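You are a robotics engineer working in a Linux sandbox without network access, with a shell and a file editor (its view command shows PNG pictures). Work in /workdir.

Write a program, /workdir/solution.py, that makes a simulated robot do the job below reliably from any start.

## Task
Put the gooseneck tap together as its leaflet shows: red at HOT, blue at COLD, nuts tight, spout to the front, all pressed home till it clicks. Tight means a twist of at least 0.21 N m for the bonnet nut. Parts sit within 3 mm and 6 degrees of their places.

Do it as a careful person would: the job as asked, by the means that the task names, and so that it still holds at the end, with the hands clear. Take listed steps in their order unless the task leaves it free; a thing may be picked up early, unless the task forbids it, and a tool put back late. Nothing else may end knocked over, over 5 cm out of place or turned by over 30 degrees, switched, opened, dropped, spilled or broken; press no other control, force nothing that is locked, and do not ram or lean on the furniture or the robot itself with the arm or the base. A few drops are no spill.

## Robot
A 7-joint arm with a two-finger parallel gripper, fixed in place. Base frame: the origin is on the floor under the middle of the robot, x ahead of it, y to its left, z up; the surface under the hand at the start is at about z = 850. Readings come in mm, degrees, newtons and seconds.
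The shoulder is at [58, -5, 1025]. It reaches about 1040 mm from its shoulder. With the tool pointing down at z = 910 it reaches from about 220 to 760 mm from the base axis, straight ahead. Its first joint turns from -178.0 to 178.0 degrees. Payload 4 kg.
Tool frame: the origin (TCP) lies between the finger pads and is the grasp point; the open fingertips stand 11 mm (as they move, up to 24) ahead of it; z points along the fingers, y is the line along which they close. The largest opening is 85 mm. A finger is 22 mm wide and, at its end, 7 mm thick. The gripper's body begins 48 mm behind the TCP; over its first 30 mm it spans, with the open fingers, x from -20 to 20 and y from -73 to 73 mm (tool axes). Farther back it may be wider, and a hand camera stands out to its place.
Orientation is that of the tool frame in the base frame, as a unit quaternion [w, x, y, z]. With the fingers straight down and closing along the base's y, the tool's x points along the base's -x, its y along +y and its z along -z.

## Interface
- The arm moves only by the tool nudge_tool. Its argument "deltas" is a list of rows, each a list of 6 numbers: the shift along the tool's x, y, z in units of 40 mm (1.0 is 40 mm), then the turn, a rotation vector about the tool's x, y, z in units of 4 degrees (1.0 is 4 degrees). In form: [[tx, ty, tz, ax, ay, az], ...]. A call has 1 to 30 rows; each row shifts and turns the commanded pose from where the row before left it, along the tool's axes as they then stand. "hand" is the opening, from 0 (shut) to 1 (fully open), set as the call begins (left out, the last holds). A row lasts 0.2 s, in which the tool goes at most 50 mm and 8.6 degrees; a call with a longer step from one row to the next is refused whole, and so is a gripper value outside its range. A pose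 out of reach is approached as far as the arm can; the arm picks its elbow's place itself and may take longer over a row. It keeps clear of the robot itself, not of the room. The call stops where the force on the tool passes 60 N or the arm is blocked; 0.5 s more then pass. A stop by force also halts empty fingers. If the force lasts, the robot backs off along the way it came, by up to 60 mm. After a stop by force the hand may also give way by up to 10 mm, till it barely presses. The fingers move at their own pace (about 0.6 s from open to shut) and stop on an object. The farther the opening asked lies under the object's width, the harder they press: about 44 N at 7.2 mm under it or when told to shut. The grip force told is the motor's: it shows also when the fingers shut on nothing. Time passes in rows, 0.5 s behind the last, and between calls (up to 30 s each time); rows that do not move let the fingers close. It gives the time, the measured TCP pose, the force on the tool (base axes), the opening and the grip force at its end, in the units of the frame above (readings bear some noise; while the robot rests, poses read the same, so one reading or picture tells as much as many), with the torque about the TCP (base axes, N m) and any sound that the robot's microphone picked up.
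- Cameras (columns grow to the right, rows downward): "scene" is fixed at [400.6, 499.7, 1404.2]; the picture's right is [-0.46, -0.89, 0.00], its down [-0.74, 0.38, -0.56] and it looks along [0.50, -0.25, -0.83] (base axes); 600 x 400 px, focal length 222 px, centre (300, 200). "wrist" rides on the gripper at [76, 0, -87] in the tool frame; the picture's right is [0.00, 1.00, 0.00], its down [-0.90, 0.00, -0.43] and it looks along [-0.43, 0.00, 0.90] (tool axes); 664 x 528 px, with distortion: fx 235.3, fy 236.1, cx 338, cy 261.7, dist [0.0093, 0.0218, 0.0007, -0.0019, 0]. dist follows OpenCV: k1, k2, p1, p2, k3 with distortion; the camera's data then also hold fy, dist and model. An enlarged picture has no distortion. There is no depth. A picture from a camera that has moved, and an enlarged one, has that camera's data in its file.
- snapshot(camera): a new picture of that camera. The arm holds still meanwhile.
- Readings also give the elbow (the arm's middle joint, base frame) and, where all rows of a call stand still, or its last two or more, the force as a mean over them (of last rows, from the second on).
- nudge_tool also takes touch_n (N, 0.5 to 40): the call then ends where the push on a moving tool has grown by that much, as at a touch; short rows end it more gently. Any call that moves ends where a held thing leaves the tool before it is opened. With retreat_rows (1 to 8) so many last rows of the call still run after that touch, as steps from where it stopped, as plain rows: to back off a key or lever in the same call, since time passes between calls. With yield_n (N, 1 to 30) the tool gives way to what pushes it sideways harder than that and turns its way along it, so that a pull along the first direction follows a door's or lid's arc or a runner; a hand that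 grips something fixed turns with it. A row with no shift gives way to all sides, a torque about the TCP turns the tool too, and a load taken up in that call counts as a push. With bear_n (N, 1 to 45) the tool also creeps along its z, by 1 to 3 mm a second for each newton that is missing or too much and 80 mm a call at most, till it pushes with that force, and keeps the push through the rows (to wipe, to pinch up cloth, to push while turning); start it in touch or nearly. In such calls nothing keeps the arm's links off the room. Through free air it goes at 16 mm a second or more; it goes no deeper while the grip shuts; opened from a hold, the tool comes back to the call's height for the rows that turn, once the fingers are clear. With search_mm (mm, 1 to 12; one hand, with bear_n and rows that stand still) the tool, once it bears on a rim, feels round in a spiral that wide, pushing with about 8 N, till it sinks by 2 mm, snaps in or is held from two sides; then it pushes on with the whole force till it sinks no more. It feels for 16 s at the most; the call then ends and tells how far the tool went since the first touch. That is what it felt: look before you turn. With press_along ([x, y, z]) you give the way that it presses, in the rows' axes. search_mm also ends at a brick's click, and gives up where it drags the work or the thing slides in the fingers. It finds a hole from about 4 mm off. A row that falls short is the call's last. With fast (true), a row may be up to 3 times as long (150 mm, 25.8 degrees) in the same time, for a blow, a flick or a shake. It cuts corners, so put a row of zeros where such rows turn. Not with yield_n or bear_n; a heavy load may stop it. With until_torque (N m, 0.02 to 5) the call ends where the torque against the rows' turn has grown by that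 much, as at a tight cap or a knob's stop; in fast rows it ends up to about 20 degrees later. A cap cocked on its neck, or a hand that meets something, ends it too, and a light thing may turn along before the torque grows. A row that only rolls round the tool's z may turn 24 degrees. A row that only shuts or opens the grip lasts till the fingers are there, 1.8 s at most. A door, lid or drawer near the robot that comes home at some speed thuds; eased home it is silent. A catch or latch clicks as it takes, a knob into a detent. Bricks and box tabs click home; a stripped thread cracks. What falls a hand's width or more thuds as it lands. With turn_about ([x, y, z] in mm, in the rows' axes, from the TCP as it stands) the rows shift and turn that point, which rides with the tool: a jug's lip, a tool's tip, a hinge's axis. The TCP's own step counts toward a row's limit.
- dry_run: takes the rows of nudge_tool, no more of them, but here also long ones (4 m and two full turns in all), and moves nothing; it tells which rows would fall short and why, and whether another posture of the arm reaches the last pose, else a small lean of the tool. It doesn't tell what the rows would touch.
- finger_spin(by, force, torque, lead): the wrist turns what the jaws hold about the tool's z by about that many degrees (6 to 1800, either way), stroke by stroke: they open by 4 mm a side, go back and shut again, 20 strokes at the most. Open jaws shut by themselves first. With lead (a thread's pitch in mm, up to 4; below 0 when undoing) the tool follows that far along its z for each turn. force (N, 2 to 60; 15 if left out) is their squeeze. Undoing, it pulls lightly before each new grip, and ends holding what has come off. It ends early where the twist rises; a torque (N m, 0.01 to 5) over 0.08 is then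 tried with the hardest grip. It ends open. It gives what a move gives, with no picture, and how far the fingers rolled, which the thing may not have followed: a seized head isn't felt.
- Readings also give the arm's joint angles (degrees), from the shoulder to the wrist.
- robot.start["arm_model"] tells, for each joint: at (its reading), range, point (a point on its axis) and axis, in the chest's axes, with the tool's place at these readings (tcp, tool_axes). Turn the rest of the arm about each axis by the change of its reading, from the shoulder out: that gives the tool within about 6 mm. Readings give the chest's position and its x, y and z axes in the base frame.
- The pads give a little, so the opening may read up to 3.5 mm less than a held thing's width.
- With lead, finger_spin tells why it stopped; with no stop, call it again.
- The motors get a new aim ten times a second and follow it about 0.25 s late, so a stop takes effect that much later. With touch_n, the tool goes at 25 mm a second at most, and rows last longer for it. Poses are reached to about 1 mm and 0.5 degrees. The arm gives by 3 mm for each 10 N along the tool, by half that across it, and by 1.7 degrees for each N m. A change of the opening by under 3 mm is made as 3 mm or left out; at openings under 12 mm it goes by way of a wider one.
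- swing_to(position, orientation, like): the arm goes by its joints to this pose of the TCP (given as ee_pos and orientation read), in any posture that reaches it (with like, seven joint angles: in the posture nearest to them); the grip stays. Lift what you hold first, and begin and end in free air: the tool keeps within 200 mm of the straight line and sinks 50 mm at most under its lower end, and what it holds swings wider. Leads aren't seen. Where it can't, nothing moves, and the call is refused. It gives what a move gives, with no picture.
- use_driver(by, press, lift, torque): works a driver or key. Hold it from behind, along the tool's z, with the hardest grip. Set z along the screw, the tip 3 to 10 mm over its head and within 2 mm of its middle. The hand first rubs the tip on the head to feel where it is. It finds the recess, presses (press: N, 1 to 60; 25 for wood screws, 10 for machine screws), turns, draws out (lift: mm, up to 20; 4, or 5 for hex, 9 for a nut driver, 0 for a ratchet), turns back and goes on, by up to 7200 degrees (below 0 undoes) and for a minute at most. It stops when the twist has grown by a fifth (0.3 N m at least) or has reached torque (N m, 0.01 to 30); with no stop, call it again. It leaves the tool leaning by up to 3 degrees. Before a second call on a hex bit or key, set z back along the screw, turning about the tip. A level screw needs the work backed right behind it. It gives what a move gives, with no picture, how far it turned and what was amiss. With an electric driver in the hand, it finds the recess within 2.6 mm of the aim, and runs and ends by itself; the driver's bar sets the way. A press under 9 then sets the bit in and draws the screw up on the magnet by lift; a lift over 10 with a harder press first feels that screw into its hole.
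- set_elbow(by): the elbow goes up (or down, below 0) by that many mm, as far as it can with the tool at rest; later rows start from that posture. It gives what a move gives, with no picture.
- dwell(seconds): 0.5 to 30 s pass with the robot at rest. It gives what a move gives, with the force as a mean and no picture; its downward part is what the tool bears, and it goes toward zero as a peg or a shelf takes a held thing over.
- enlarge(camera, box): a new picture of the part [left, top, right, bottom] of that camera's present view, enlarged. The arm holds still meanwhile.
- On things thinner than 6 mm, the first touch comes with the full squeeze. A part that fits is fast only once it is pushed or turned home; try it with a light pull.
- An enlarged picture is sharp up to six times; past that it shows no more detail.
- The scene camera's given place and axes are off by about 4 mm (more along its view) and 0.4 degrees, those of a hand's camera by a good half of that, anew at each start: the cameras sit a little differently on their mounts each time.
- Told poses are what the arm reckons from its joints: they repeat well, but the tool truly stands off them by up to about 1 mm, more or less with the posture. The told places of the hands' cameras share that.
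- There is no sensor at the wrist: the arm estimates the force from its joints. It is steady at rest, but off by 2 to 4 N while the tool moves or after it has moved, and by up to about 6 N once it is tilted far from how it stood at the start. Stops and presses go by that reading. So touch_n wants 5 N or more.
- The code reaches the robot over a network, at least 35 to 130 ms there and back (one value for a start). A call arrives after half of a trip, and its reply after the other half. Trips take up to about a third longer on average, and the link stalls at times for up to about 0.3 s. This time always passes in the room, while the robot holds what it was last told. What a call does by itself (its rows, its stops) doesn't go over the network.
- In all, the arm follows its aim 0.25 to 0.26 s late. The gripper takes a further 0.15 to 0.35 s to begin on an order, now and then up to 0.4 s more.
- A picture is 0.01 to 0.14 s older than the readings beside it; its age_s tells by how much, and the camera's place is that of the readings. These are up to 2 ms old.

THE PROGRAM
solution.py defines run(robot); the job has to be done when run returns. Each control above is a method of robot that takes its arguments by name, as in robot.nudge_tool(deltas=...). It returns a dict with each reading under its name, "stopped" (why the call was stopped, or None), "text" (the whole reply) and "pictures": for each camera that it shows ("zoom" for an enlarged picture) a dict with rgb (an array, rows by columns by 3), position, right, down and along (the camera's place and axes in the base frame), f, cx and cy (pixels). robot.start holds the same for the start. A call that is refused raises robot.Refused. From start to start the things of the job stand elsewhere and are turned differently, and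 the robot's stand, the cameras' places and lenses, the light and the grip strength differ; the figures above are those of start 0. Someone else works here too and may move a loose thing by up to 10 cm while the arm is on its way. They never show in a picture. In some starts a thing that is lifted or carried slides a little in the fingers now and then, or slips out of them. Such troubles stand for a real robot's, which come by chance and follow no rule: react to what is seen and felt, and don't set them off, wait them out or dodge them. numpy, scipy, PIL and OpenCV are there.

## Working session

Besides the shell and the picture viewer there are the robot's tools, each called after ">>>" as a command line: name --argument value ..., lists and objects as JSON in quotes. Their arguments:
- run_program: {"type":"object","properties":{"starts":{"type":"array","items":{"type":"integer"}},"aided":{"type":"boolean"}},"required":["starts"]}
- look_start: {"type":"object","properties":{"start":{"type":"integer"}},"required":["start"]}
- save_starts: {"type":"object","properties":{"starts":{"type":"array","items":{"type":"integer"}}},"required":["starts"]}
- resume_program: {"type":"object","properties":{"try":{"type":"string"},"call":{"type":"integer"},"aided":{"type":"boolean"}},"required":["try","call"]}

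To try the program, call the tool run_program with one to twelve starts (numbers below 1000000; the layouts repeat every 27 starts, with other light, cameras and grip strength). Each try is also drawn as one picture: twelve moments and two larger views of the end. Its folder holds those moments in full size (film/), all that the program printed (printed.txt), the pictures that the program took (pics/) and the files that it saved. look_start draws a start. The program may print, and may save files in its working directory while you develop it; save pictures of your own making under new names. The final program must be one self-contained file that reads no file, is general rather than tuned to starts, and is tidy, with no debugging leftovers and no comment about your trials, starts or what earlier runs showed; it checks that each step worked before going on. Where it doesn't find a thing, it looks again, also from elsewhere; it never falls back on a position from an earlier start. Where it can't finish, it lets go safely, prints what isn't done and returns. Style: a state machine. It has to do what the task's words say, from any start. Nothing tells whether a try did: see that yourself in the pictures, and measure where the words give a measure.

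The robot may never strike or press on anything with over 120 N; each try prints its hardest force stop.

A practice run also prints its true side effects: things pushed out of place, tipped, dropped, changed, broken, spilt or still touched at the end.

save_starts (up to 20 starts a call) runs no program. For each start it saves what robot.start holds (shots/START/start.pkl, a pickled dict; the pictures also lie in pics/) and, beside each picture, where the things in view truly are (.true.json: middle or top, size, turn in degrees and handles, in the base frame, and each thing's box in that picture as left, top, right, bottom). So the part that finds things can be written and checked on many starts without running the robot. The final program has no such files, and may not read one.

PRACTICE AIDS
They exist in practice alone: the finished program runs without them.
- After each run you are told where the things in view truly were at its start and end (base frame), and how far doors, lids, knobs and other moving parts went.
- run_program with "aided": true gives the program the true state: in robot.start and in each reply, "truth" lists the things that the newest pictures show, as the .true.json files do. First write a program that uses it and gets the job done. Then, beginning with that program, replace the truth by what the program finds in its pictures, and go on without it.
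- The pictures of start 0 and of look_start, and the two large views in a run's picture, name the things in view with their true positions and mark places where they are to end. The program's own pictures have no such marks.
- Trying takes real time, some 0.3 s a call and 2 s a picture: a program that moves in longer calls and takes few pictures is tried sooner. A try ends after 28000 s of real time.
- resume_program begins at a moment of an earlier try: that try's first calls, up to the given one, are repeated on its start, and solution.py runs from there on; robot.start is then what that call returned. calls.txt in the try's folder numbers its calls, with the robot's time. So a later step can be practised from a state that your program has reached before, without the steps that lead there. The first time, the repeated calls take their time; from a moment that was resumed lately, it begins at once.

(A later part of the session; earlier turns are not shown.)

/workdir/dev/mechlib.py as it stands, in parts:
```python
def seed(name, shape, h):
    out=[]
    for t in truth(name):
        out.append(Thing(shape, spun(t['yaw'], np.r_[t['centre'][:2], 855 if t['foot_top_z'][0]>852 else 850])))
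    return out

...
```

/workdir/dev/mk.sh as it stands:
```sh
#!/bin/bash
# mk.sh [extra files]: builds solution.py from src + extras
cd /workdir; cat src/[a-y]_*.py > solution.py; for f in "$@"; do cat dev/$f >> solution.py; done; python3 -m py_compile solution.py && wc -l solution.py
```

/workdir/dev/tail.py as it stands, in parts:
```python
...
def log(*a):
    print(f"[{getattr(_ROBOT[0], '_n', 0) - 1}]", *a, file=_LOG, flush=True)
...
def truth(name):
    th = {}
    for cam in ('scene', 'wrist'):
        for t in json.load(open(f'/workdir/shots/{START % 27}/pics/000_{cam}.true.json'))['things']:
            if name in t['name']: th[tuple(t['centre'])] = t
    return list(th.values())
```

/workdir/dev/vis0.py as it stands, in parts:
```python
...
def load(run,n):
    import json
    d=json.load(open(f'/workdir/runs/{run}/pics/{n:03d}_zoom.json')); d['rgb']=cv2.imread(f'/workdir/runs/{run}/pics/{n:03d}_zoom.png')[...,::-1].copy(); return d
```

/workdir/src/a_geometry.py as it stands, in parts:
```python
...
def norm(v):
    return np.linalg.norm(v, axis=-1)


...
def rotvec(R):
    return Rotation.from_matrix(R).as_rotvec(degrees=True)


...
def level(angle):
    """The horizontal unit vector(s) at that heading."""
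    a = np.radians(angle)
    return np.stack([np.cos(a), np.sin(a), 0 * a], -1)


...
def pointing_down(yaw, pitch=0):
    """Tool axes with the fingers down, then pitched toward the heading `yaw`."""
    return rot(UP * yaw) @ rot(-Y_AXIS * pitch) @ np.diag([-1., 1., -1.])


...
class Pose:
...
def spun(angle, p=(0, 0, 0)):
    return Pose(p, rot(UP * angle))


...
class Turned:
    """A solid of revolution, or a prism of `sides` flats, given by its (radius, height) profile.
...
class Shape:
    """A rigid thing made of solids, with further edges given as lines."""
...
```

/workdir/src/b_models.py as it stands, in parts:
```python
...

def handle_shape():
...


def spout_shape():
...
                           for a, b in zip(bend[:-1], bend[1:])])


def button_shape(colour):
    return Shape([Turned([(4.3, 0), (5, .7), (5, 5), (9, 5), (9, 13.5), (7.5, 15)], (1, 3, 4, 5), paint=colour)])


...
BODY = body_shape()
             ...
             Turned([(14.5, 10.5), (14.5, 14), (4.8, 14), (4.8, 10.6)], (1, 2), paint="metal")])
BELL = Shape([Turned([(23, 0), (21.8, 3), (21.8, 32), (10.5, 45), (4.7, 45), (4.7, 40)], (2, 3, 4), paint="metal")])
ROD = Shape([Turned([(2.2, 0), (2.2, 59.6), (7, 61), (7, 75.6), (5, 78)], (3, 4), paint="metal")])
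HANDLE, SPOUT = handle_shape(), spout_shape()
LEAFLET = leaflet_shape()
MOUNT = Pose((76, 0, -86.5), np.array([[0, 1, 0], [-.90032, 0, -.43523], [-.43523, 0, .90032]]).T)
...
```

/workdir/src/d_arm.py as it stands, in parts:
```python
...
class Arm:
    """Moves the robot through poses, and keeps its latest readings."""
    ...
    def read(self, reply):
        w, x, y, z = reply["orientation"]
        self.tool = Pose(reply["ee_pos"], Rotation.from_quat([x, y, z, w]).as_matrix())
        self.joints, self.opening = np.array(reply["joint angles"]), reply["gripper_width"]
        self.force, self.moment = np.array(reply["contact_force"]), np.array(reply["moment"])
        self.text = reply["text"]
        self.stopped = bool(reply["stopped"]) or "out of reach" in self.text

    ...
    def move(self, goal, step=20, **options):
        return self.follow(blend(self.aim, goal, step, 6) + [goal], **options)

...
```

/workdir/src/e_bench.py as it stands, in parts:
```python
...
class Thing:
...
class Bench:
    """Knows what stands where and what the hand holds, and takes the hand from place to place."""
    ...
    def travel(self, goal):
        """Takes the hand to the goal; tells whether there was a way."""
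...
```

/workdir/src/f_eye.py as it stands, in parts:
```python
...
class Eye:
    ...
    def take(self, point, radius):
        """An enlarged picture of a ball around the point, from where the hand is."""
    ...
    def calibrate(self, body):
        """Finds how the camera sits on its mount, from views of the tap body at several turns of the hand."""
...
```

View /workdir/dev/m1.png

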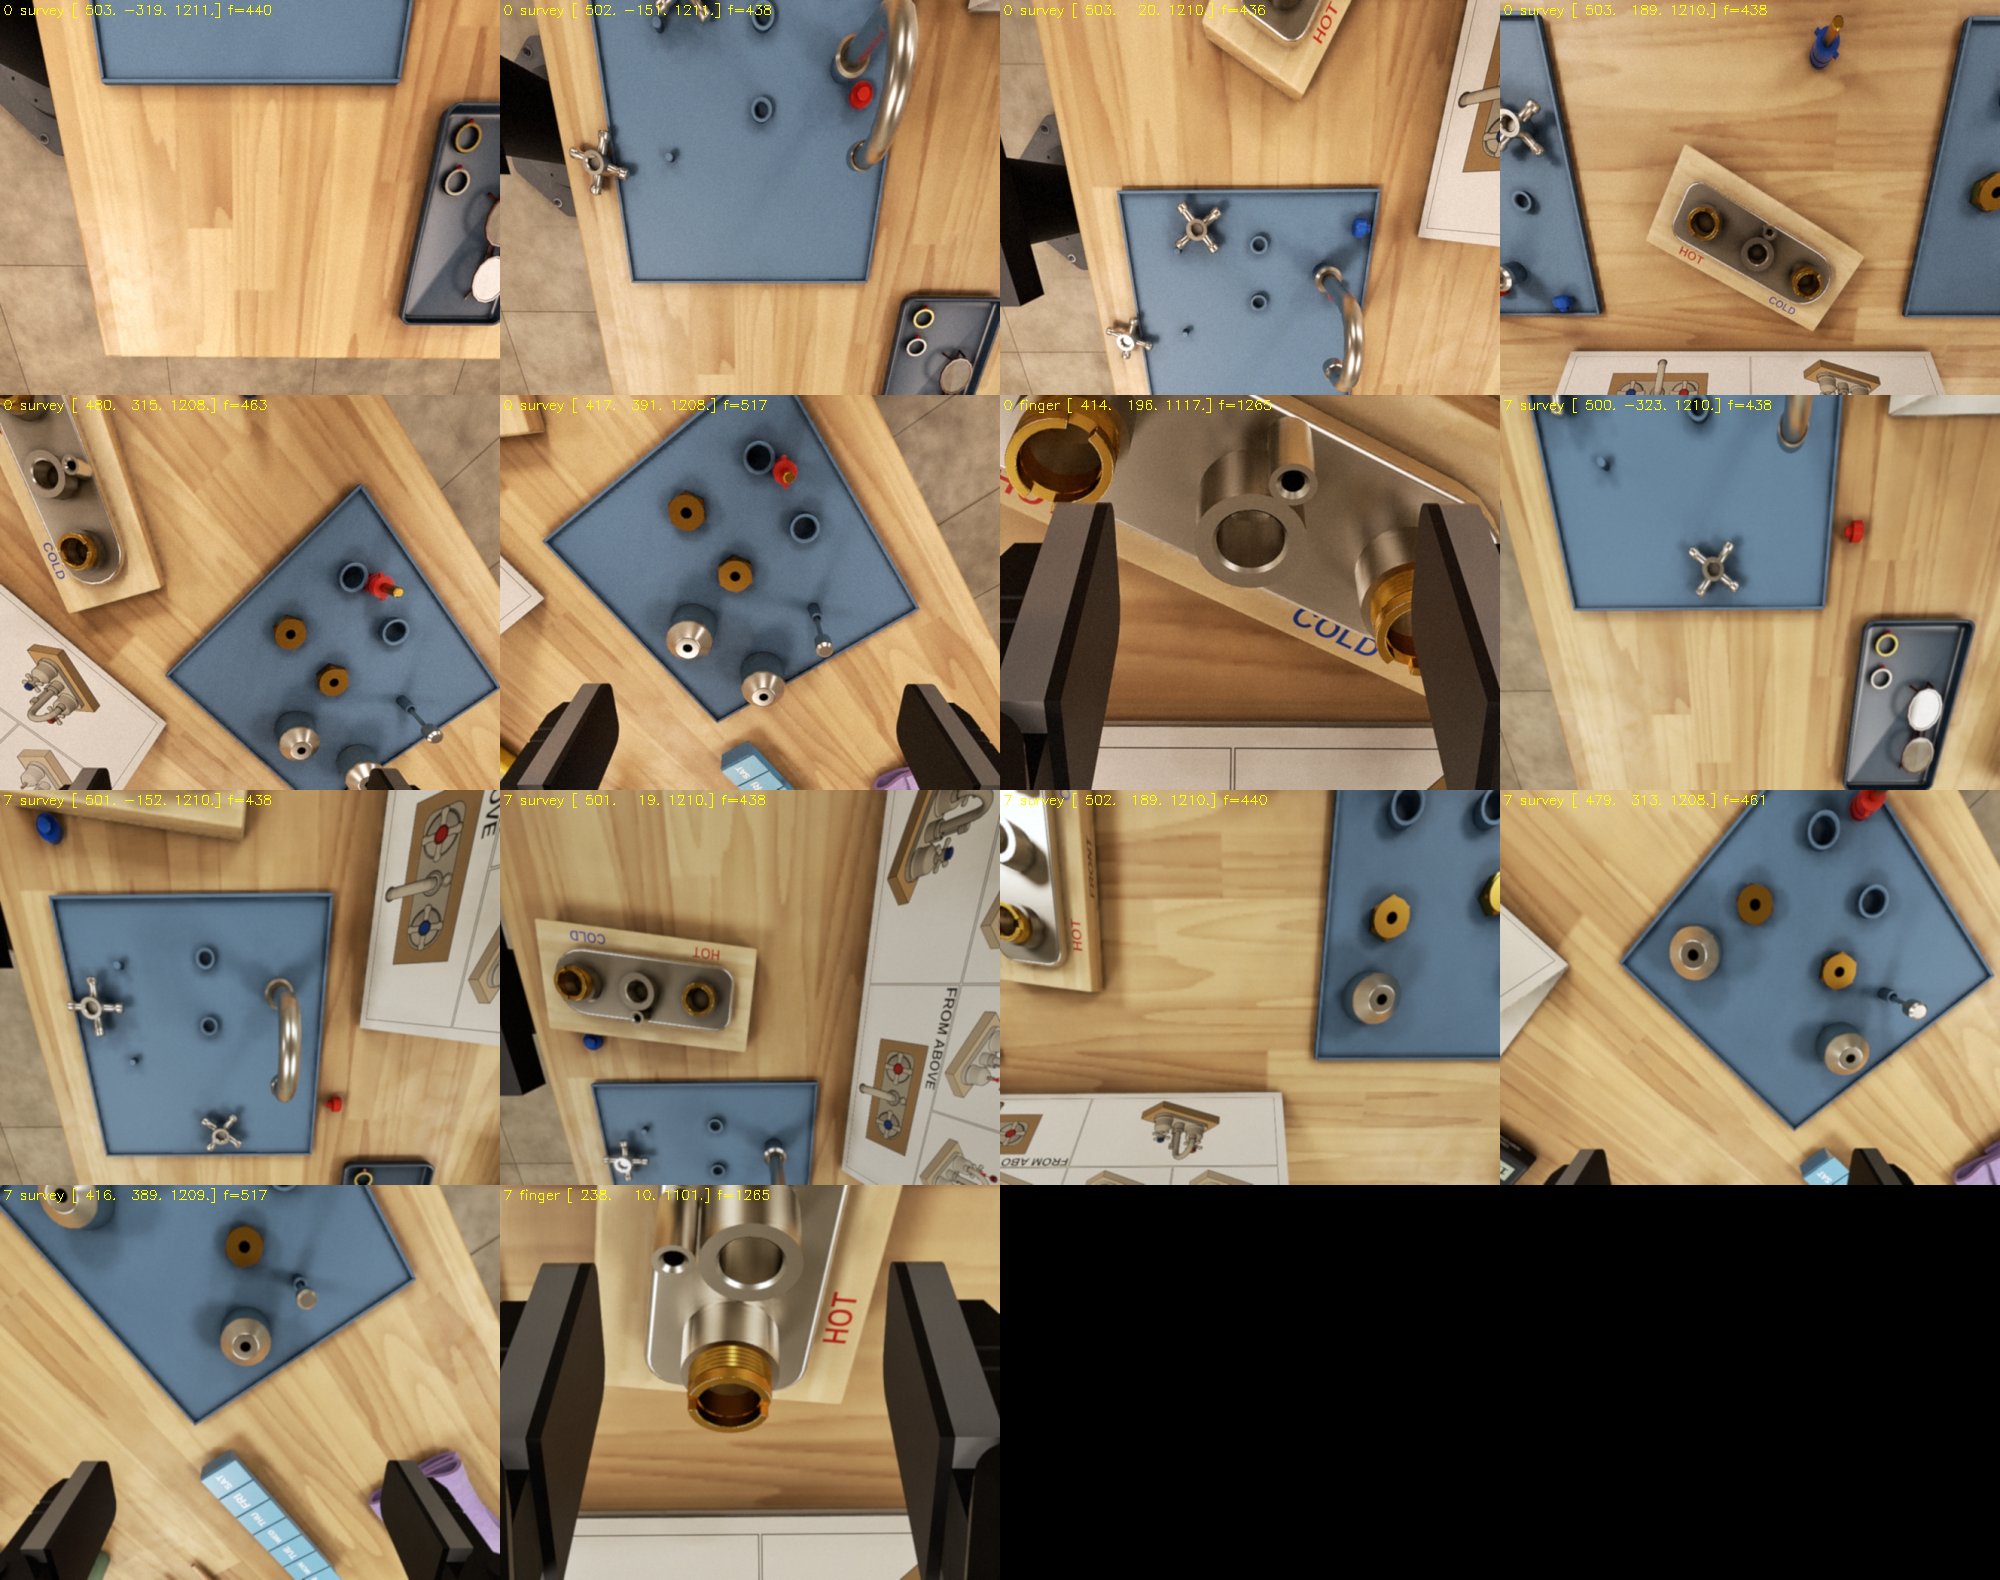

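```bash
cd /workdir && python3 - <<'E'
import re
s=open('src/b_models.py').read()
old=s[s.index('def handle_shape'):s.index('def button_shape')]
new='''def handle_shape():
    arm = [(3.6, 9), (3, 18.3), (4.3, 21.5), (4.3, 24.7), (3.3, 27.6)]
    hub = Turned([(10, 0), (10, 24), (6.6, 24), (5.5, 23), (5.5, 18)], (1, 2, 3), paint="metal")
    return Shape([hub] + [Turned(arm, at=(0, 0, 12.8), axis=level(a), paint="metal") for a in (0., 90., 180., 270.)])


def spout_shape():
    bend = [np.array([0, 34.2 * (np.cos(a) - 1), 97 + 34.2 * np.sin(a)]) for a in np.linspace(0, np.pi, 10)]
    solids = [Turned([(8, 0), (8, 22), (13, 22), (13, 27), (10.6, 30), (7.4, 30), (7.4, 97)], (3, 4)),
              Turned([(9.4, 78.6), (9.4, 90.6), (7.4, 90.6), (7.4, 97)], (0, 1), at=(0, -68.4, 0))]
    return Shape(solids + [Turned([(7.4, 0), (7.4, norm(b - a))], at=a, axis=b - a, paint="metal")
                           for a, b in zip(bend[:-1], bend[1:])])


'''
s=s.replace(old,new)
s=s.replace('(21.5, 3), (21.5, 30), (10.5, 45)','(21.8, 3), (21.8, 32), (10.5, 45)')
s=s.replace('[(2.2, 0), (2.2, 60), (7, 63), (7, 76), (5, 78)]','[(2.2, 0), (2.2, 59.6), (7, 61), (7, 75.6), (5, 78)]')
open('src/b_models.py','w').write(s)
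E
cat > dev/surv1.py <<'E'

def run(robot):
  try:
    arm=Arm(robot); bench=Bench(arm); eye=Eye(arm,bench); K=arm.kinematics
    arm.move(Pose(np.r_[arm.tool.p[:2],max(arm.tool.p[2],1125)],arm.tool.R))
    for x,y in ((480,-330),(490,-200),(500,-70),(500,60),(500,190),(500,320),(500,450),(500,570)):
        X=np.array([x,y,865.]); R=pointing_down(-90)
        p=np.array([x,y,1210.])-R@MOUNT.p
        p[:2]*=min(1,590/norm(p[:2]))
        ok=bench.travel(Pose(p,R)); log('travel',ok)
        eye.take(X,190)
    b=seed('tap body',BODY,0)[0]; bench.things=[b]; bench.lowest_unknown=1030
    l=truth('leaflet')
    if l: bench.things.append(Thing(LEAFLET,spun(l[0]['yaw']+90,(l[0]['centre'][0]-97,l[0]['centre'][1],850))))
    eye.calibrate(b)
    pickle.dump(dict(p=eye.error.p,R=eye.error.R,body=(b.pose.p,b.pose.R),off=eye.offsets),open('cal.pkl','wb'))
    print(eye.error.p,rotvec(eye.error.R),b.pose.p,b.pose.yaw)
  except Exception:
    log(traceback.format_exc()); print(traceback.format_exc())
E
dev/mk.sh tail.py mechlib.py surv1.py; python3 - <<'E'
import json
for s in range(27):
    th={}
    for cam in ('scene','wrist'):
        for t in json.load(open(f'/workdir/shots/{s}/pics/000_{cam}.true.json'))['things']:
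            th[(t['name'],tuple(t['centre']))]=t
    f=lambda k:[(int(t['centre'][0]),int(t['centre'][1]),int(t['yaw']),t['tilt']) for t in th.values() if k in t['name']]
    print(s,len(th),'body',f('tap body'),'leaf',f('leaflet'),'but',f('button'))
E
```

```text
975 solution.py
0 14 body [(548, 195, 61, 0)] leaf [(765, 190, -90, 0)] but [(608, -10, 90, 90)]
1 14 body [(577, 83, 124, 0)] leaf [] but [(635, -351, 153, 0), (494, -349, 77, 0)]
2 13 body [(583, 109, -104, 0)] leaf [] but [(358, -42, -92, 90), (478, -10, -175, 90)]
3 15 body [(536, 119, 10, 0)] leaf [(813, 141, -90, 0)] but [(462, -256, 0, 0), (427, -165, -82, 0)]
4 14 body [(517, 209, 155, 0)] leaf [] but [(538, -177, 135, 0), (523, -43, 98, 0)]
5 15 body [(491, 67, 77, 0)] leaf [(715, 90, -90, 0)] but [(539, -122, 38, 0), (355, -311, 163, 0)]
6 13 body [(614, 138, -93, 0)] leaf [] but [(653, -206, 84, 90), (611, -68, 5, 0)]
7 15 body [(408, 13, 173, 0)] leaf [(709, 17, -90, 0)] but [(595, -275, -88, 90), (337, -35, -152, 180)]
8 14 body [(558, 200, -67, 0)] leaf [] but [(450, 51, 107, 0), (441, 13, -4, 0)]
9 14 body [(548, -49, 1, 0)] leaf [] but [(535, -340, 104, 0), (462, -243, 10, 180)]
10 14 body [(654, 146, -57, 0)] leaf [] but [(590, -78, -158, 0), (609, -166, -16, 0)]
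11 15 body [(529, 3, -5, 0)] leaf [(815, 40, -90, 0)] but [(545, -204, -66, 0), (615, -352, 82, 0)]
12 14 body [(550, 78, 61, 0)] leaf [] but [(496, -175, -62, 0), (393, -388, -143, 0)]
13 15 body [(507, 109, -101, 0)] leaf [(715, 90, -90, 0)] but [(448, -209, -58, 0), (488, -279, -148, 0)]
14 14 body [(508, 143, 81, 0)] leaf [] but [(598, -10, -2, 90), (545, -219, -5, 0)]
15 12 body [(480, 161, 16, 0)] leaf [] but [(400, -22, -47, 0), (447, -58, 124, 0)]
16 14 body [(567, 64, 102, 0)] leaf [] but [(616, -164, -170, 0), (585, -273, 54, 0)]
17 14 body [(460, 36, -163, 0)] leaf [] but [(326, -175, 137, 0), (525, -141, -112, 0)]
18 14 body [(525, 102, 6, 0)] leaf [] but [(654, -259, -164, 0), (469, -38, 72, 180)]
19 14 body [(630, 64, -85, 0)] leaf [] but [(632, -272, 77, 0), (571, -106, -22, 0)]
20 14 body [(508, 162, -66, 0)] leaf [] but [(489, -155, -158, 0), (360, -89, -87, 90)]
21 13 body [(438, 169, 126, 0)] leaf [] but [(392, -232, -148, 0), (390, -103, 106, 0)]
22 15 body [(504, 100, 81, 0)] leaf [(765, 90, -90, 0)] but [(523, -254, 56, 0), (619, -60, -3, 90)]
23 14 body [(541, 119, -23, 0)] leaf [] but [(571, -246, -103, 0), (593, -154, 149, 180)]
24 14 body [(503, 181, 72, 0)] leaf [] but [(412, -259, 11, 0), (464, -205, 172, 0)]
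25 15 body [(488, 131, -169, 0)] leaf [(715, 40, -90, 0)] but [(490, -317, -11, 0), (485, -237, -129, 0)]
26 14 body [(541, 128, 178, 0)] leaf [] but [(407, -145, -91, 90), (557, -116, 38, 6)]
```

```bash
cd /workdir && sed -i 's/^    eye.calibrate(b)/    else: bench.things.append(Thing(LEAFLET,spun(0,(b.pose.p[0]+95,b.pose.p[1],850))))\n    eye.calibrate(b)/' dev/surv1.py && dev/mk.sh tail.py mechlib.py surv1.py
```

```text
976 solution.py
```

>>> run_program --starts '[2,6,9,10,14,18,20,22,23,26]'

```text
start 2: the program ran to its end; ended at 48 s after 33 calls; force stops 0; side effects: none; picture: runs/013_start2/film.png
truly, at the start (base frame, mm): tap body middle [583.0, 109.0, 885.0], turned -104.0 degrees; hot cartridge middle [377.0, 192.0, 881.0], turned 39.0 degrees; bell cover middle [596.0, 358.0, 877.0], turned -54.0 degrees; cold cartridge middle [456.0, 284.0, 881.0], turned -52.0 degrees; bell cover middle [582.0, 511.0, 877.0], turned 113.0 degrees; bonnet nut middle [500.0, 365.0, 862.0], turned -90.0 degrees; cross handle middle [428.0, -85.0, 867.0], turned -90.0 degrees; hot button middle [358.0, -42.0, 859.0], turned -92.0 degrees; bonnet nut middle [509.0, 513.0, 862.0], turned -172.0 degrees; cross handle middle [470.0, -218.0, 867.0], turned -41.0 degrees; cold button middle [478.0, -10.0, 859.0], turned -175.0 degrees; gooseneck spout middle [578.0, -144.0, 924.0], turned 0.0 degrees; tap parts tray middle [500.0, 440.0, 864.0], turned -90.0 degrees
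truly, at the end (base frame, mm): tap body middle [583.0, 109.0, 885.0], turned -104.0 degrees; hot cartridge middle [377.0, 192.0, 881.0], turned 39.0 degrees; bell cover middle [596.0, 358.0, 877.0], turned -54.0 degrees; cold cartridge middle [456.0, 284.0, 881.0], turned -52.0 degrees; bell cover middle [582.0, 511.0, 877.0], turned 113.0 degrees; bonnet nut middle [500.0, 365.0, 862.0], turned -90.0 degrees; cross handle middle [428.0, -85.0, 867.0], turned -90.0 degrees; hot button middle [358.0, -42.0, 859.0], turned -92.0 degrees; bonnet nut middle [509.0, 513.0, 862.0], turned -172.0 degrees; cross handle middle [470.0, -218.0, 867.0], turned -41.0 degrees; cold button middle [478.0, -10.0, 859.0], turned -175.0 degrees; gooseneck spout middle [578.0, -144.0, 924.0], turned 0.0 degrees; gooseneck tap leaflet middle [765.0, 140.0, 983.0], turned -90.0 degrees; tap trim tray middle [500.0, -160.0, 863.0], turned -90.0 degrees; uv sanitizer start button middle [878.0, -205.0, 888.0], slid to -0.0 (shut 0.0, open 3.0); gold ring middle [692.0, -325.0, 857.0], turned 90.0 degrees
truly, parts that move: saturday lid of the weekly pill box turns from 0 (shut) to 120 (open) degrees: -0 at the start, -0 to -0 on the way, -0 at the end; friday lid of the weekly pill box turns from 0 (shut) to 120 (open) degrees: -0 at the start, -0 to -0 on the way, -0 at the end; uv sanitizer lid turns from 0 (shut) to 105 (open) degrees: -0 at the start, -0 to -0 on the way, -0 at the end; uv sanitizer start button slides from 0 (shut) to 3 (open) mm: -0 at the start, -0 to -0 on the way, -0 at the end
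[-1.39 -1.   -1.12] [-0.35 -0.1  -0.22] [583.41 109.31 850.23] -103.92324726362605

start 6: the program ran to its end; ended at 45 s after 32 calls; force stops 0; side effects: none; picture: runs/013_start6/film.png
truly, at the start (base frame, mm): tap body middle [614.0, 138.0, 885.0], turned -93.0 degrees; hot cartridge middle [438.0, 125.0, 881.0], turned -117.0 degrees; bell cover middle [666.0, 488.0, 877.0], turned -111.0 degrees; cold cartridge middle [520.0, 211.0, 881.0], turned 101.0 degrees; bell cover middle [593.0, 526.0, 877.0], turned 137.0 degrees; bonnet nut middle [560.0, 374.0, 862.0], turned -93.0 degrees; cross handle middle [502.0, -45.0, 867.0], turned 137.0 degrees; hot button middle [653.0, -206.0, 864.0], turned 84.0 degrees; bonnet nut middle [544.0, 449.0, 862.0], turned -180.0 degrees; cross handle middle [550.0, -216.0, 867.0], turned 63.0 degrees; cold button middle [611.0, -68.0, 862.0], turned 5.0 degrees; gooseneck spout middle [625.0, -150.0, 924.0], turned -4.0 degrees; tap parts tray middle [564.0, 449.0, 864.0], turned -93.0 degrees
truly, at the end (base frame, mm): tap body middle [614.0, 138.0, 885.0], turned -93.0 degrees; hot cartridge middle [438.0, 125.0, 881.0], turned -117.0 degrees; bell cover middle [666.0, 488.0, 877.0], turned -111.0 degrees; cold cartridge middle [520.0, 211.0, 881.0], turned 101.0 degrees; bell cover middle [593.0, 526.0, 877.0], turned 137.0 degrees; bonnet nut middle [560.0, 374.0, 862.0], turned -93.0 degrees; cross handle middle [502.0, -45.0, 867.0], turned 137.0 degrees; hot button middle [653.0, -206.0, 864.0], turned 84.0 degrees; bonnet nut middle [544.0, 449.0, 862.0], turned -180.0 degrees; cross handle middle [550.0, -216.0, 867.0], turned 63.0 degrees; cold button middle [611.0,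 -68.0, 862.0], turned 5.0 degrees; gooseneck spout middle [625.0, -150.0, 924.0], turned -4.0 degrees; gooseneck tap leaflet middle [815.0, 140.0, 983.0], turned -90.0 degrees; tap trim tray middle [546.0, -161.0, 863.0], turned -94.0 degrees; uv sanitizer start button middle [928.0, -205.0, 888.0], slid to -0.0 (shut 0.0, open 3.0); gold ring middle [742.0, -325.0, 857.0], turned 90.0 degrees
truly, parts that move: saturday lid of the weekly pill box turns from 0 (shut) to 120 (open) degrees: -0 at the start, -0 to -0 on the way, -0 at the end; friday lid of the weekly pill box turns from 0 (shut) to 120 (open) degrees: -0 at the start, -0 to -0 on the way, -0 at the end; uv sanitizer start button slides from 0 (shut) to 3 (open) mm: -0 at the start, -0 to -0 on the way, -0 at the end
[-0.85  0.44  2.08] [ 0.01 -0.14  0.13] [614.03 137.9  849.9 ] -92.9543063357901

start 9: the program ran to its end; ended at 47 s after 31 calls; force stops 0; side effects: none; picture: runs/013_start9/film.png
truly, at the start (base frame, mm): tap body middle [548.0, -49.0, 885.0], turned 1.0 degrees; hot cartridge middle [470.0, 109.0, 881.0], turned 88.0 degrees; bell cover middle [595.0, 407.0, 877.0], turned 61.0 degrees; cold cartridge middle [409.0, 336.0, 881.0], turned -180.0 degrees; bell cover middle [644.0, 241.0, 877.0], turned 178.0 degrees; drain pull rod middle [521.0, 385.0, 894.0], turned -93.0 degrees; bonnet nut middle [553.0, 238.0, 862.0], turned -93.0 degrees; cross handle middle [530.0, -188.0, 867.0], turned 34.0 degrees; hot button middle [535.0, -340.0, 862.0], turned 104.0 degrees; bonnet nut middle [546.0, 320.0, 862.0], turned 143.0 degrees; cross handle middle [461.0, -306.0, 867.0], turned 24.0 degrees; cold button middle [462.0, -243.0, 862.0],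 turned 10.0 degrees; gooseneck spout middle [634.0, -243.0, 924.0], turned -3.0 degrees; tap trim tray middle [555.0, -255.0, 863.0], turned -93.0 degrees
truly, at the end (base frame, mm): tap body middle [548.0, -49.0, 885.0], turned 1.0 degrees; hot cartridge middle [470.0, 109.0, 881.0], turned 88.0 degrees; bell cover middle [595.0, 407.0, 877.0], turned 61.0 degrees; cold cartridge middle [409.0, 336.0, 881.0], turned -180.0 degrees; bonnet nut middle [553.0, 238.0, 862.0], turned -93.0 degrees; cross handle middle [530.0, -188.0, 867.0], turned 34.0 degrees; hot button middle [535.0, -340.0, 862.0], turned 104.0 degrees; bonnet nut middle [546.0, 320.0, 862.0], turned 143.0 degrees; cross handle middle [461.0, -306.0, 867.0], turned 24.0 degrees; cold button middle [462.0, -243.0, 862.0], turned 10.0 degrees; gooseneck spout middle [634.0, -243.0, 924.0], turned -3.0 degrees; tap trim tray middle [555.0, -255.0, 863.0], turned -93.0 degrees; gooseneck tap leaflet middle [815.0, 40.0, 983.0], turned -90.0 degrees; gold ring middle [742.0, -425.0, 857.0], turned 90.0 degrees; silver ring middle [742.0, -460.0, 857.0], turned 90.0 degrees
truly, parts that move: saturday lid of the weekly pill box turns from 0 (shut) to 120 (open) degrees: -0 at the start, -0 to -0 on the way, -0 at the end; friday lid of the weekly pill box turns from 0 (shut) to 120 (open) degrees: -0 at the start, -0 to -0 on the way, -0 at the end
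[-1.72 -1.81 -1.31] [ 0.06  0.25 -0.42] [547.94 -48.66 849.93] 0.8883732547945726

start 10: the program ran to its end; ended at 46 s after 31 calls; force stops 0; side effects: none; picture: runs/013_start10/film.png
truly, at the start (base frame, mm): tap body middle [654.0, 146.0, 885.0], turned -57.0 degrees; hot cartridge middle [519.0, 106.0, 881.0], turned 165.0 degrees; bell cover middle [660.0, 357.0, 877.0], turned -167.0 degrees; cold cartridge middle [517.0, 323.0, 886.0], turned 134.0 degrees; bell cover middle [695.0, 430.0, 877.0], turned -144.0 degrees; drain pull rod middle [562.0, 512.0, 894.0], turned -87.0 degrees; bonnet nut middle [591.0, 345.0, 862.0], turned -161.0 degrees; cross handle middle [591.0, -249.0, 867.0], turned 151.0 degrees; hot button middle [590.0, -78.0, 862.0], turned -158.0 degrees; bonnet nut middle [604.0, 439.0, 862.0], turned -87.0 degrees; cross handle middle [514.0, -197.0, 867.0], turned -87.0 degrees; cold button middle [609.0, -166.0, 862.0], turned -16.0 degrees; gooseneck spout middle [677.0, -152.0, 924.0], turned -12.0 degrees; tap trim tray middle [598.0, -151.0, 863.0], turned -102.0 degrees
truly, at the end (base frame, mm): tap body middle [654.0, 146.0, 885.0], turned -57.0 degrees; hot cartridge middle [519.0, 106.0, 881.0], turned 165.0 degrees; bell cover middle [660.0, 357.0, 877.0], turned -167.0 degrees; cold cartridge middle [517.0, 323.0, 886.0], turned 134.0 degrees; bell cover middle [695.0, 430.0, 877.0], turned -144.0 degrees; drain pull rod middle [562.0, 512.0, 894.0], turned -87.0 degrees; bonnet nut middle [591.0, 345.0, 862.0], turned -161.0 degrees; cross handle middle [591.0, -249.0, 867.0], turned 151.0 degrees; hot button middle [590.0, -78.0, 862.0], turned -158.0 degrees; bonnet nut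 middle [604.0, 439.0, 862.0], turned -87.0 degrees; cross handle middle [514.0, -197.0, 867.0], turned -87.0 degrees; cold button middle [609.0, -166.0, 862.0], turned -16.0 degrees; gooseneck spout middle [677.0, -152.0, 924.0], turned -12.0 degrees; tap trim tray middle [598.0, -151.0, 863.0], turned -102.0 degrees; gooseneck tap leaflet middle [865.0, 140.0, 983.0], turned -90.0 degrees
[ 0.63 -1.94  0.91] [-0.07 -0.04 -0.28] [653.71 145.63 850.03] -57.073374240927556

start 14: the program ran to its end; ended at 43 s after 31 calls; force stops 0; side effects: none; picture: runs/013_start14/film.png
truly, at the start (base frame, mm): tap body middle [508.0, 143.0, 885.0], turned 81.0 degrees; hot cartridge middle [385.0, 158.0, 881.0], turned -48.0 degrees; bell cover middle [592.0, 396.0, 877.0], turned 175.0 degrees; cold cartridge middle [396.0, 226.0, 881.0], turned 82.0 degrees; bell cover middle [561.0, 462.0, 877.0], turned 102.0 degrees; drain pull rod middle [463.0, 509.0, 894.0], turned -89.0 degrees; bonnet nut middle [504.0, 364.0, 862.0], turned -89.0 degrees; cross handle middle [526.0, -19.0, 863.0], turned -169.0 degrees; hot button middle [598.0, -10.0, 859.0], turned -2.0 degrees; bonnet nut middle [503.0, 409.0, 862.0], turned -90.0 degrees; cross handle middle [439.0, -55.0, 867.0], turned -40.0 degrees; cold button middle [545.0, -219.0, 862.0], turned -5.0 degrees; gooseneck spout middle [578.0, -144.0, 924.0], turned 0.0 degrees; tap parts tray middle [503.0, 439.0, 864.0], turned -89.0 degrees
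truly, at the end (base frame, mm): tap body middle [508.0, 143.0, 885.0], turned 81.0 degrees; hot cartridge middle [385.0, 158.0, 881.0], turned -48.0 degrees; bell cover middle [592.0, 396.0, 877.0], turned 175.0 degrees; cold cartridge middle [396.0, 226.0, 881.0], turned 82.0 degrees; bell cover middle [561.0, 462.0, 877.0], turned 102.0 degrees; drain pull rod middle [463.0, 509.0, 894.0], turned -89.0 degrees; bonnet nut middle [504.0, 364.0, 862.0], turned -89.0 degrees; cross handle middle [526.0, -19.0, 863.0], turned -169.0 degrees; hot button middle [598.0, -10.0, 859.0], turned -2.0 degrees; bonnet nut middle [503.0, 409.0, 862.0], turned -90.0 degrees; cross handle middle [439.0, -55.0, 867.0], turned -40.0 degrees; cold button middle [545.0, -219.0, 862.0], turned -5.0 degrees; gooseneck spout middle [578.0, -144.0, 924.0], turned 0.0 degrees; tap trim tray middle [500.0, -160.0, 863.0], turned -90.0 degrees; gooseneck tap leaflet middle [759.0, 183.0, 983.0], turned -91.0 degrees
truly, parts that move: saturday lid of the weekly pill box turns from 0 (shut) to 120 (open) degrees: -0 at the start, -0 to -0 on the way, -0 at the end
[ 0.75  1.78 -1.83] [ 0.23  0.13 -0.14] [508.39 143.72 848.52] 80.68315488979749

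start 18: the program ran to its end; ended at 47 s after 31 calls; force stops 0; side effects: none; picture: runs/013_start18/film.png
truly, at the start (base frame, mm): tap body middle [525.0, 102.0, 885.0], turned 6.0 degrees; hot cartridge middle [497.0, 400.0, 886.0], turned 145.0 degrees; bell cover middle [648.0, 287.0, 877.0], turned -49.0 degrees; cold cartridge middle [406.0, 384.0, 881.0], turned -11.0 degrees; bell cover middle [612.0, 477.0, 877.0], turned -80.0 degrees; drain pull rod middle [511.0, 460.0, 894.0], turned -90.0 degrees; bonnet nut middle [550.0, 315.0, 862.0], turned -90.0 degrees; cross handle middle [476.0, -129.0, 867.0], turned -88.0 degrees; hot button middle [654.0, -259.0, 862.0], turned -164.0 degrees; bonnet nut middle [550.0, 385.0, 862.0], turned -90.0 degrees; cross handle middle [511.0, -250.0, 867.0], turned -85.0 degrees; cold button middle [469.0, -38.0, 857.0], turned 72.0 degrees; gooseneck spout middle [629.0, -182.0, 924.0], turned 2.0 degrees; tap trim tray middle [551.0, -201.0, 863.0], turned -88.0 degrees
truly, at the end (base frame, mm): tap body middle [525.0, 102.0, 885.0], turned 6.0 degrees; hot cartridge middle [497.0, 400.0, 886.0], turned 145.0 degrees; bell cover middle [648.0, 287.0, 877.0], turned -49.0 degrees; cold cartridge middle [406.0, 384.0, 881.0], turned -11.0 degrees; bell cover middle [612.0, 477.0, 877.0], turned -80.0 degrees; drain pull rod middle [511.0, 460.0, 894.0], turned -90.0 degrees; bonnet nut middle [550.0, 315.0, 862.0], turned -90.0 degrees; cross handle middle [476.0, -129.0, 867.0], turned -88.0 degrees; hot button middle [654.0, -259.0, 862.0], turned -164.0 degrees; bonnet nut middle [550.0, 385.0, 862.0], turned -90.0 degrees; cross handle middle [511.0, -250.0, 867.0],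 turned -85.0 degrees; cold button middle [469.0, -38.0, 857.0], turned 72.0 degrees; gooseneck spout middle [629.0, -182.0, 924.0], turned 2.0 degrees; tap trim tray middle [551.0, -201.0, 863.0], turned -88.0 degrees; gooseneck tap leaflet middle [815.0, 90.0, 983.0], turned -90.0 degrees
truly, parts that move: saturday lid of the weekly pill box turns from 0 (shut) to 120 (open) degrees: -0 at the start, -0 to -0 on the way, -0 at the end; friday lid of the weekly pill box turns from 0 (shut) to 120 (open) degrees: -0 at the start, -0 to -0 on the way, -0 at the end
[0.18 2.13 0.1 ] [-0.06  0.04  0.09] [525.5  102.27 850.21] 6.287302435221648

start 20: the program ran to its end; ended at 44 s after 31 calls; force stops 0; side effects: none; picture: runs/013_start20/film.png
truly, at the start (base frame, mm): tap body middle [508.0, 162.0, 885.0], turned -66.0 degrees; hot cartridge middle [390.0, 325.0, 881.0], turned 146.0 degrees; bell cover middle [596.0, 493.0, 877.0], turned 3.0 degrees; cold cartridge middle [379.0, 165.0, 881.0], turned 53.0 degrees; bell cover middle [574.0, 569.0, 877.0], turned -146.0 degrees; drain pull rod middle [461.0, 560.0, 894.0], turned -90.0 degrees; bonnet nut middle [499.0, 388.0, 862.0], turned -73.0 degrees; cross handle middle [590.0, 2.0, 867.0], turned -96.0 degrees; hot button middle [489.0, -155.0, 862.0], turned -158.0 degrees; bonnet nut middle [500.0, 485.0, 862.0], turned -90.0 degrees; cross handle middle [448.0, -227.0, 867.0], turned 163.0 degrees; cold button middle [360.0, -89.0, 859.0], turned -87.0 degrees; gooseneck spout middle [581.0, -95.0, 924.0], turned 4.0 degrees; tap parts tray middle [500.0, 490.0, 864.0], turned -90.0 degrees
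truly, at the end (base frame, mm): tap body middle [508.0, 162.0, 885.0], turned -66.0 degrees; hot cartridge middle [390.0, 325.0, 881.0], turned 146.0 degrees; bell cover middle [596.0, 493.0, 877.0], turned 3.0 degrees; cold cartridge middle [379.0, 165.0, 881.0], turned 53.0 degrees; bell cover middle [574.0, 569.0, 877.0], turned -146.0 degrees; bonnet nut middle [499.0, 388.0, 862.0], turned -73.0 degrees; cross handle middle [590.0, 2.0, 867.0], turned -96.0 degrees; hot button middle [489.0, -155.0, 862.0], turned -158.0 degrees; bonnet nut middle [500.0, 485.0, 862.0], turned -90.0 degrees; cross handle middle [448.0, -227.0, 867.0], turned 163.0 degrees; cold button middle [360.0, -89.0, 859.0], turned -87.0 degrees; gooseneck spout middle [581.0, -95.0, 924.0], turned 4.0 degrees; tap trim tray middle [504.0, -116.0, 863.0], turned -86.0 degrees; gooseneck tap leaflet middle [765.0, 190.0, 983.0], turned -90.0 degrees; gold ring middle [692.0, -275.0, 857.0], turned 90.0 degrees
truly, parts that move: saturday lid of the weekly pill box turns from 0 (shut) to 120 (open) degrees: -0 at the start, -0 to -0 on the way, -0 at the end; friday lid of the weekly pill box turns from 0 (shut) to 120 (open) degrees: -0 at the start, -0 to -0 on the way, -0 at the end
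[-2.17 -0.1  -2.91] [ 0.08 -0.08 -0.1 ] [507.67 161.16 849.49] -65.93985965085196

start 22: the program ran to its end; ended at 29 s after 29 calls; force stops 0; side effects: none; picture: runs/013_start22/film.png
truly, at the start (base frame, mm): tap body middle [504.0, 100.0, 885.0], turned 81.0 degrees; hot cartridge middle [387.0, 342.0, 886.0], turned 134.0 degrees; bell cover middle [518.0, 378.0, 877.0], turned 159.0 degrees; cold cartridge middle [365.0, 176.0, 881.0], turned 81.0 degrees; bell cover middle [408.0, 493.0, 877.0], turned -100.0 degrees; drain pull rod middle [461.0, 460.0, 894.0], turned -90.0 degrees; bonnet nut middle [500.0, 315.0, 862.0], turned -90.0 degrees; cross handle middle [448.0, -311.0, 867.0], turned 13.0 degrees; hot button middle [523.0, -254.0, 862.0], turned 56.0 degrees; bonnet nut middle [509.0, 437.0, 862.0], turned 91.0 degrees; cross handle middle [397.0, -207.0, 867.0], turned 13.0 degrees; cold button middle [619.0, -60.0, 859.0], turned -3.0 degrees; gooseneck spout middle [578.0, -194.0, 924.0], turned 0.0 degrees; tap trim tray middle [500.0, -210.0, 863.0], turned -90.0 degrees; gooseneck tap leaflet middle [765.0, 90.0, 983.0], turned -90.0 degrees
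truly, at the end (base frame, mm): tap body middle [504.0, 100.0, 885.0], turned 81.0 degrees; hot cartridge middle [387.0, 342.0, 886.0], turned 134.0 degrees; bell cover middle [518.0, 378.0, 877.0], turned 159.0 degrees; cold cartridge middle [365.0, 176.0, 881.0], turned 81.0 degrees; bell cover middle [408.0, 493.0, 877.0], turned -100.0 degrees; drain pull rod middle [461.0, 460.0, 894.0], turned -90.0 degrees; bonnet nut middle [500.0, 315.0, 862.0], turned -90.0 degrees; cross handle middle [448.0, -311.0, 867.0], turned 13.0 degrees; hot button middle [523.0, -254.0, 862.0], turned 56.0 degrees; bonnet nut middle [509.0, 437.0, 862.0], turned 91.0 degrees; cross handle middle [397.0, -207.0, 867.0], turned 13.0 degrees; cold button middle [619.0, -60.0, 859.0], turned -3.0 degrees; gooseneck spout middle [578.0, -194.0, 924.0], turned 0.0 degrees; tap trim tray middle [500.0, -210.0, 863.0], turned -90.0 degrees; gooseneck tap leaflet middle [765.0, 90.0, 983.0], turned -90.0 degrees
Traceback (most recent call last):
  File "solution.py", line 972, in run
    eye.calibrate(b)
    ~~~~~~~~~~~~~^^^
  File "solution.py", line 811, in calibrate
    views.append(self.look(top, 75, 230, views[-2:], heading(top) + turn, pitch))
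                 ~~~~~~~~~^^^^^^^^^^^^^^^^^^^^^^^^^^^^^^^^^^^^^^^^^^^^^^^^^^^^^^
  File "solution.py", line 805, in look
    raise Setback("there is no place to look from")
<run_path>.Setback: there is no place to look from

start 23: the program ran to its end; ended at 46 s after 31 calls; force stops 0; side effects: none; picture: runs/013_start23/film.png
truly, at the start (base frame, mm): tap body middle [541.0, 119.0, 885.0], turned -23.0 degrees; hot cartridge middle [378.0, 273.0, 881.0], turned -64.0 degrees; bell cover middle [609.0, 424.0, 877.0], turned 22.0 degrees; cold cartridge middle [409.0, 355.0, 886.0], turned 26.0 degrees; bell cover middle [599.0, 518.0, 877.0], turned 142.0 degrees; drain pull rod middle [471.0, 511.0, 894.0], turned -86.0 degrees; bonnet nut middle [503.0, 365.0, 862.0], turned 57.0 degrees; cross handle middle [434.0, -20.0, 863.0], turned -117.0 degrees; hot button middle [571.0, -246.0, 862.0], turned -103.0 degrees; bonnet nut middle [508.0, 478.0, 862.0], turned 7.0 degrees; cross handle middle [399.0, -198.0, 867.0], turned 13.0 degrees; cold button middle [593.0, -154.0, 862.0], turned 149.0 degrees; gooseneck spout middle [578.0, -144.0, 924.0], turned 0.0 degrees; tap parts tray middle [514.0, 443.0, 864.0], turned -86.0 degrees
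truly, at the end (base frame, mm): tap body middle [541.0, 119.0, 885.0], turned -23.0 degrees; hot cartridge middle [378.0, 273.0, 881.0], turned -64.0 degrees; bell cover middle [609.0, 424.0, 877.0], turned 22.0 degrees; cold cartridge middle [409.0, 355.0, 886.0], turned 26.0 degrees; bell cover middle [599.0, 518.0, 877.0], turned 142.0 degrees; bonnet nut middle [503.0, 365.0, 862.0], turned 57.0 degrees; cross handle middle [434.0, -20.0, 863.0], turned -117.0 degrees; hot button middle [571.0, -246.0, 862.0], turned -103.0 degrees; bonnet nut middle [508.0, 478.0, 862.0], turned 7.0 degrees; cross handle middle [399.0, -198.0, 867.0], turned 13.0 degrees; cold button middle [593.0, -154.0, 862.0], turned 149.0 degrees; gooseneck spout middle [578.0, -144.0, 924.0], turned 0.0 degrees; tap trim tray middle [500.0, -160.0, 863.0], turned -90.0 degrees; gooseneck tap leaflet middle [765.0, 140.0, 983.0], turned -90.0 degrees; gold ring middle [692.0, -325.0, 857.0], turned 90.0 degrees; uv sanitizer start button middle [878.0, -205.0, 888.0], slid to -0.0 (shut 0.0, open 3.0)
truly, parts that move: saturday lid of the weekly pill box turns from 0 (shut) to 120 (open) degrees: -0 at the start, -0 to -0 on the way, -0 at the end; friday lid of the weekly pill box turns from 0 (shut) to 120 (open) degrees: -0 at the start, -0 to -0 on the way, -0 at the end; uv sanitizer start button slides from 0 (shut) to 3 (open) mm: -0 at the start, -0 to -0 on the way, -0 at the end
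[ 0.96 -0.23 -1.5 ] [ 0.2  -0.33 -0.07] [541.63 119.29 849.78] -23.283701492063514

start 26: the program ran to its end; ended at 49 s after 31 calls; force stops 0; side effects: none; picture: runs/013_start26/film.png
truly, at the start (base frame, mm): tap body middle [541.0, 128.0, 885.0], turned 178.0 degrees; hot cartridge middle [508.0, 315.0, 881.0], turned -159.0 degrees; bell cover middle [657.0, 565.0, 877.0], turned 34.0 degrees; cold cartridge middle [466.0, 268.0, 881.0], turned 92.0 degrees; bell cover middle [579.0, 557.0, 877.0], turned 95.0 degrees; drain pull rod middle [533.0, 564.0, 894.0], turned -93.0 degrees; bonnet nut middle [563.0, 417.0, 862.0], turned -93.0 degrees; cross handle middle [600.0, -9.0, 867.0], turned -40.0 degrees; hot button middle [407.0, -145.0, 859.0], turned -91.0 degrees; bonnet nut middle [567.0, 486.0, 862.0], turned -93.0 degrees; cross handle middle [536.0, -181.0, 867.0], turned -166.0 degrees; cold button middle [557.0, -116.0, 863.0], turned 38.0 degrees; gooseneck spout middle [630.0, -111.0, 924.0], turned -3.0 degrees; tap trim tray middle [551.0, -122.0, 863.0], turned -93.0 degrees
truly, at the end (base frame, mm): tap body middle [541.0, 128.0, 885.0], turned 178.0 degrees; hot cartridge middle [508.0, 315.0, 881.0], turned -159.0 degrees; cold cartridge middle [466.0, 268.0, 881.0], turned 92.0 degrees; drain pull rod middle [533.0, 564.0, 894.0], turned -93.0 degrees; bonnet nut middle [563.0, 417.0, 862.0], turned -93.0 degrees; cross handle middle [600.0, -9.0, 867.0], turned -40.0 degrees; hot button middle [407.0, -145.0, 859.0], turned -91.0 degrees; cross handle middle [536.0, -181.0, 867.0], turned -166.0 degrees; cold button middle [557.0, -116.0, 863.0], turned 38.0 degrees; gooseneck spout middle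 [630.0, -111.0, 924.0], turned -3.0 degrees; tap trim tray middle [551.0, -122.0, 863.0], turned -93.0 degrees; gooseneck tap leaflet middle [815.0, 190.0, 983.0], turned -90.0 degrees; gold ring middle [742.0, -275.0, 857.0], turned 90.0 degrees; silver ring middle [742.0, -310.0, 857.0], turned 90.0 degrees
[ 0.39  3.11 -0.69] [0.11 0.03 0.14] [540.22 127.43 849.69] -182.0798355437243
```

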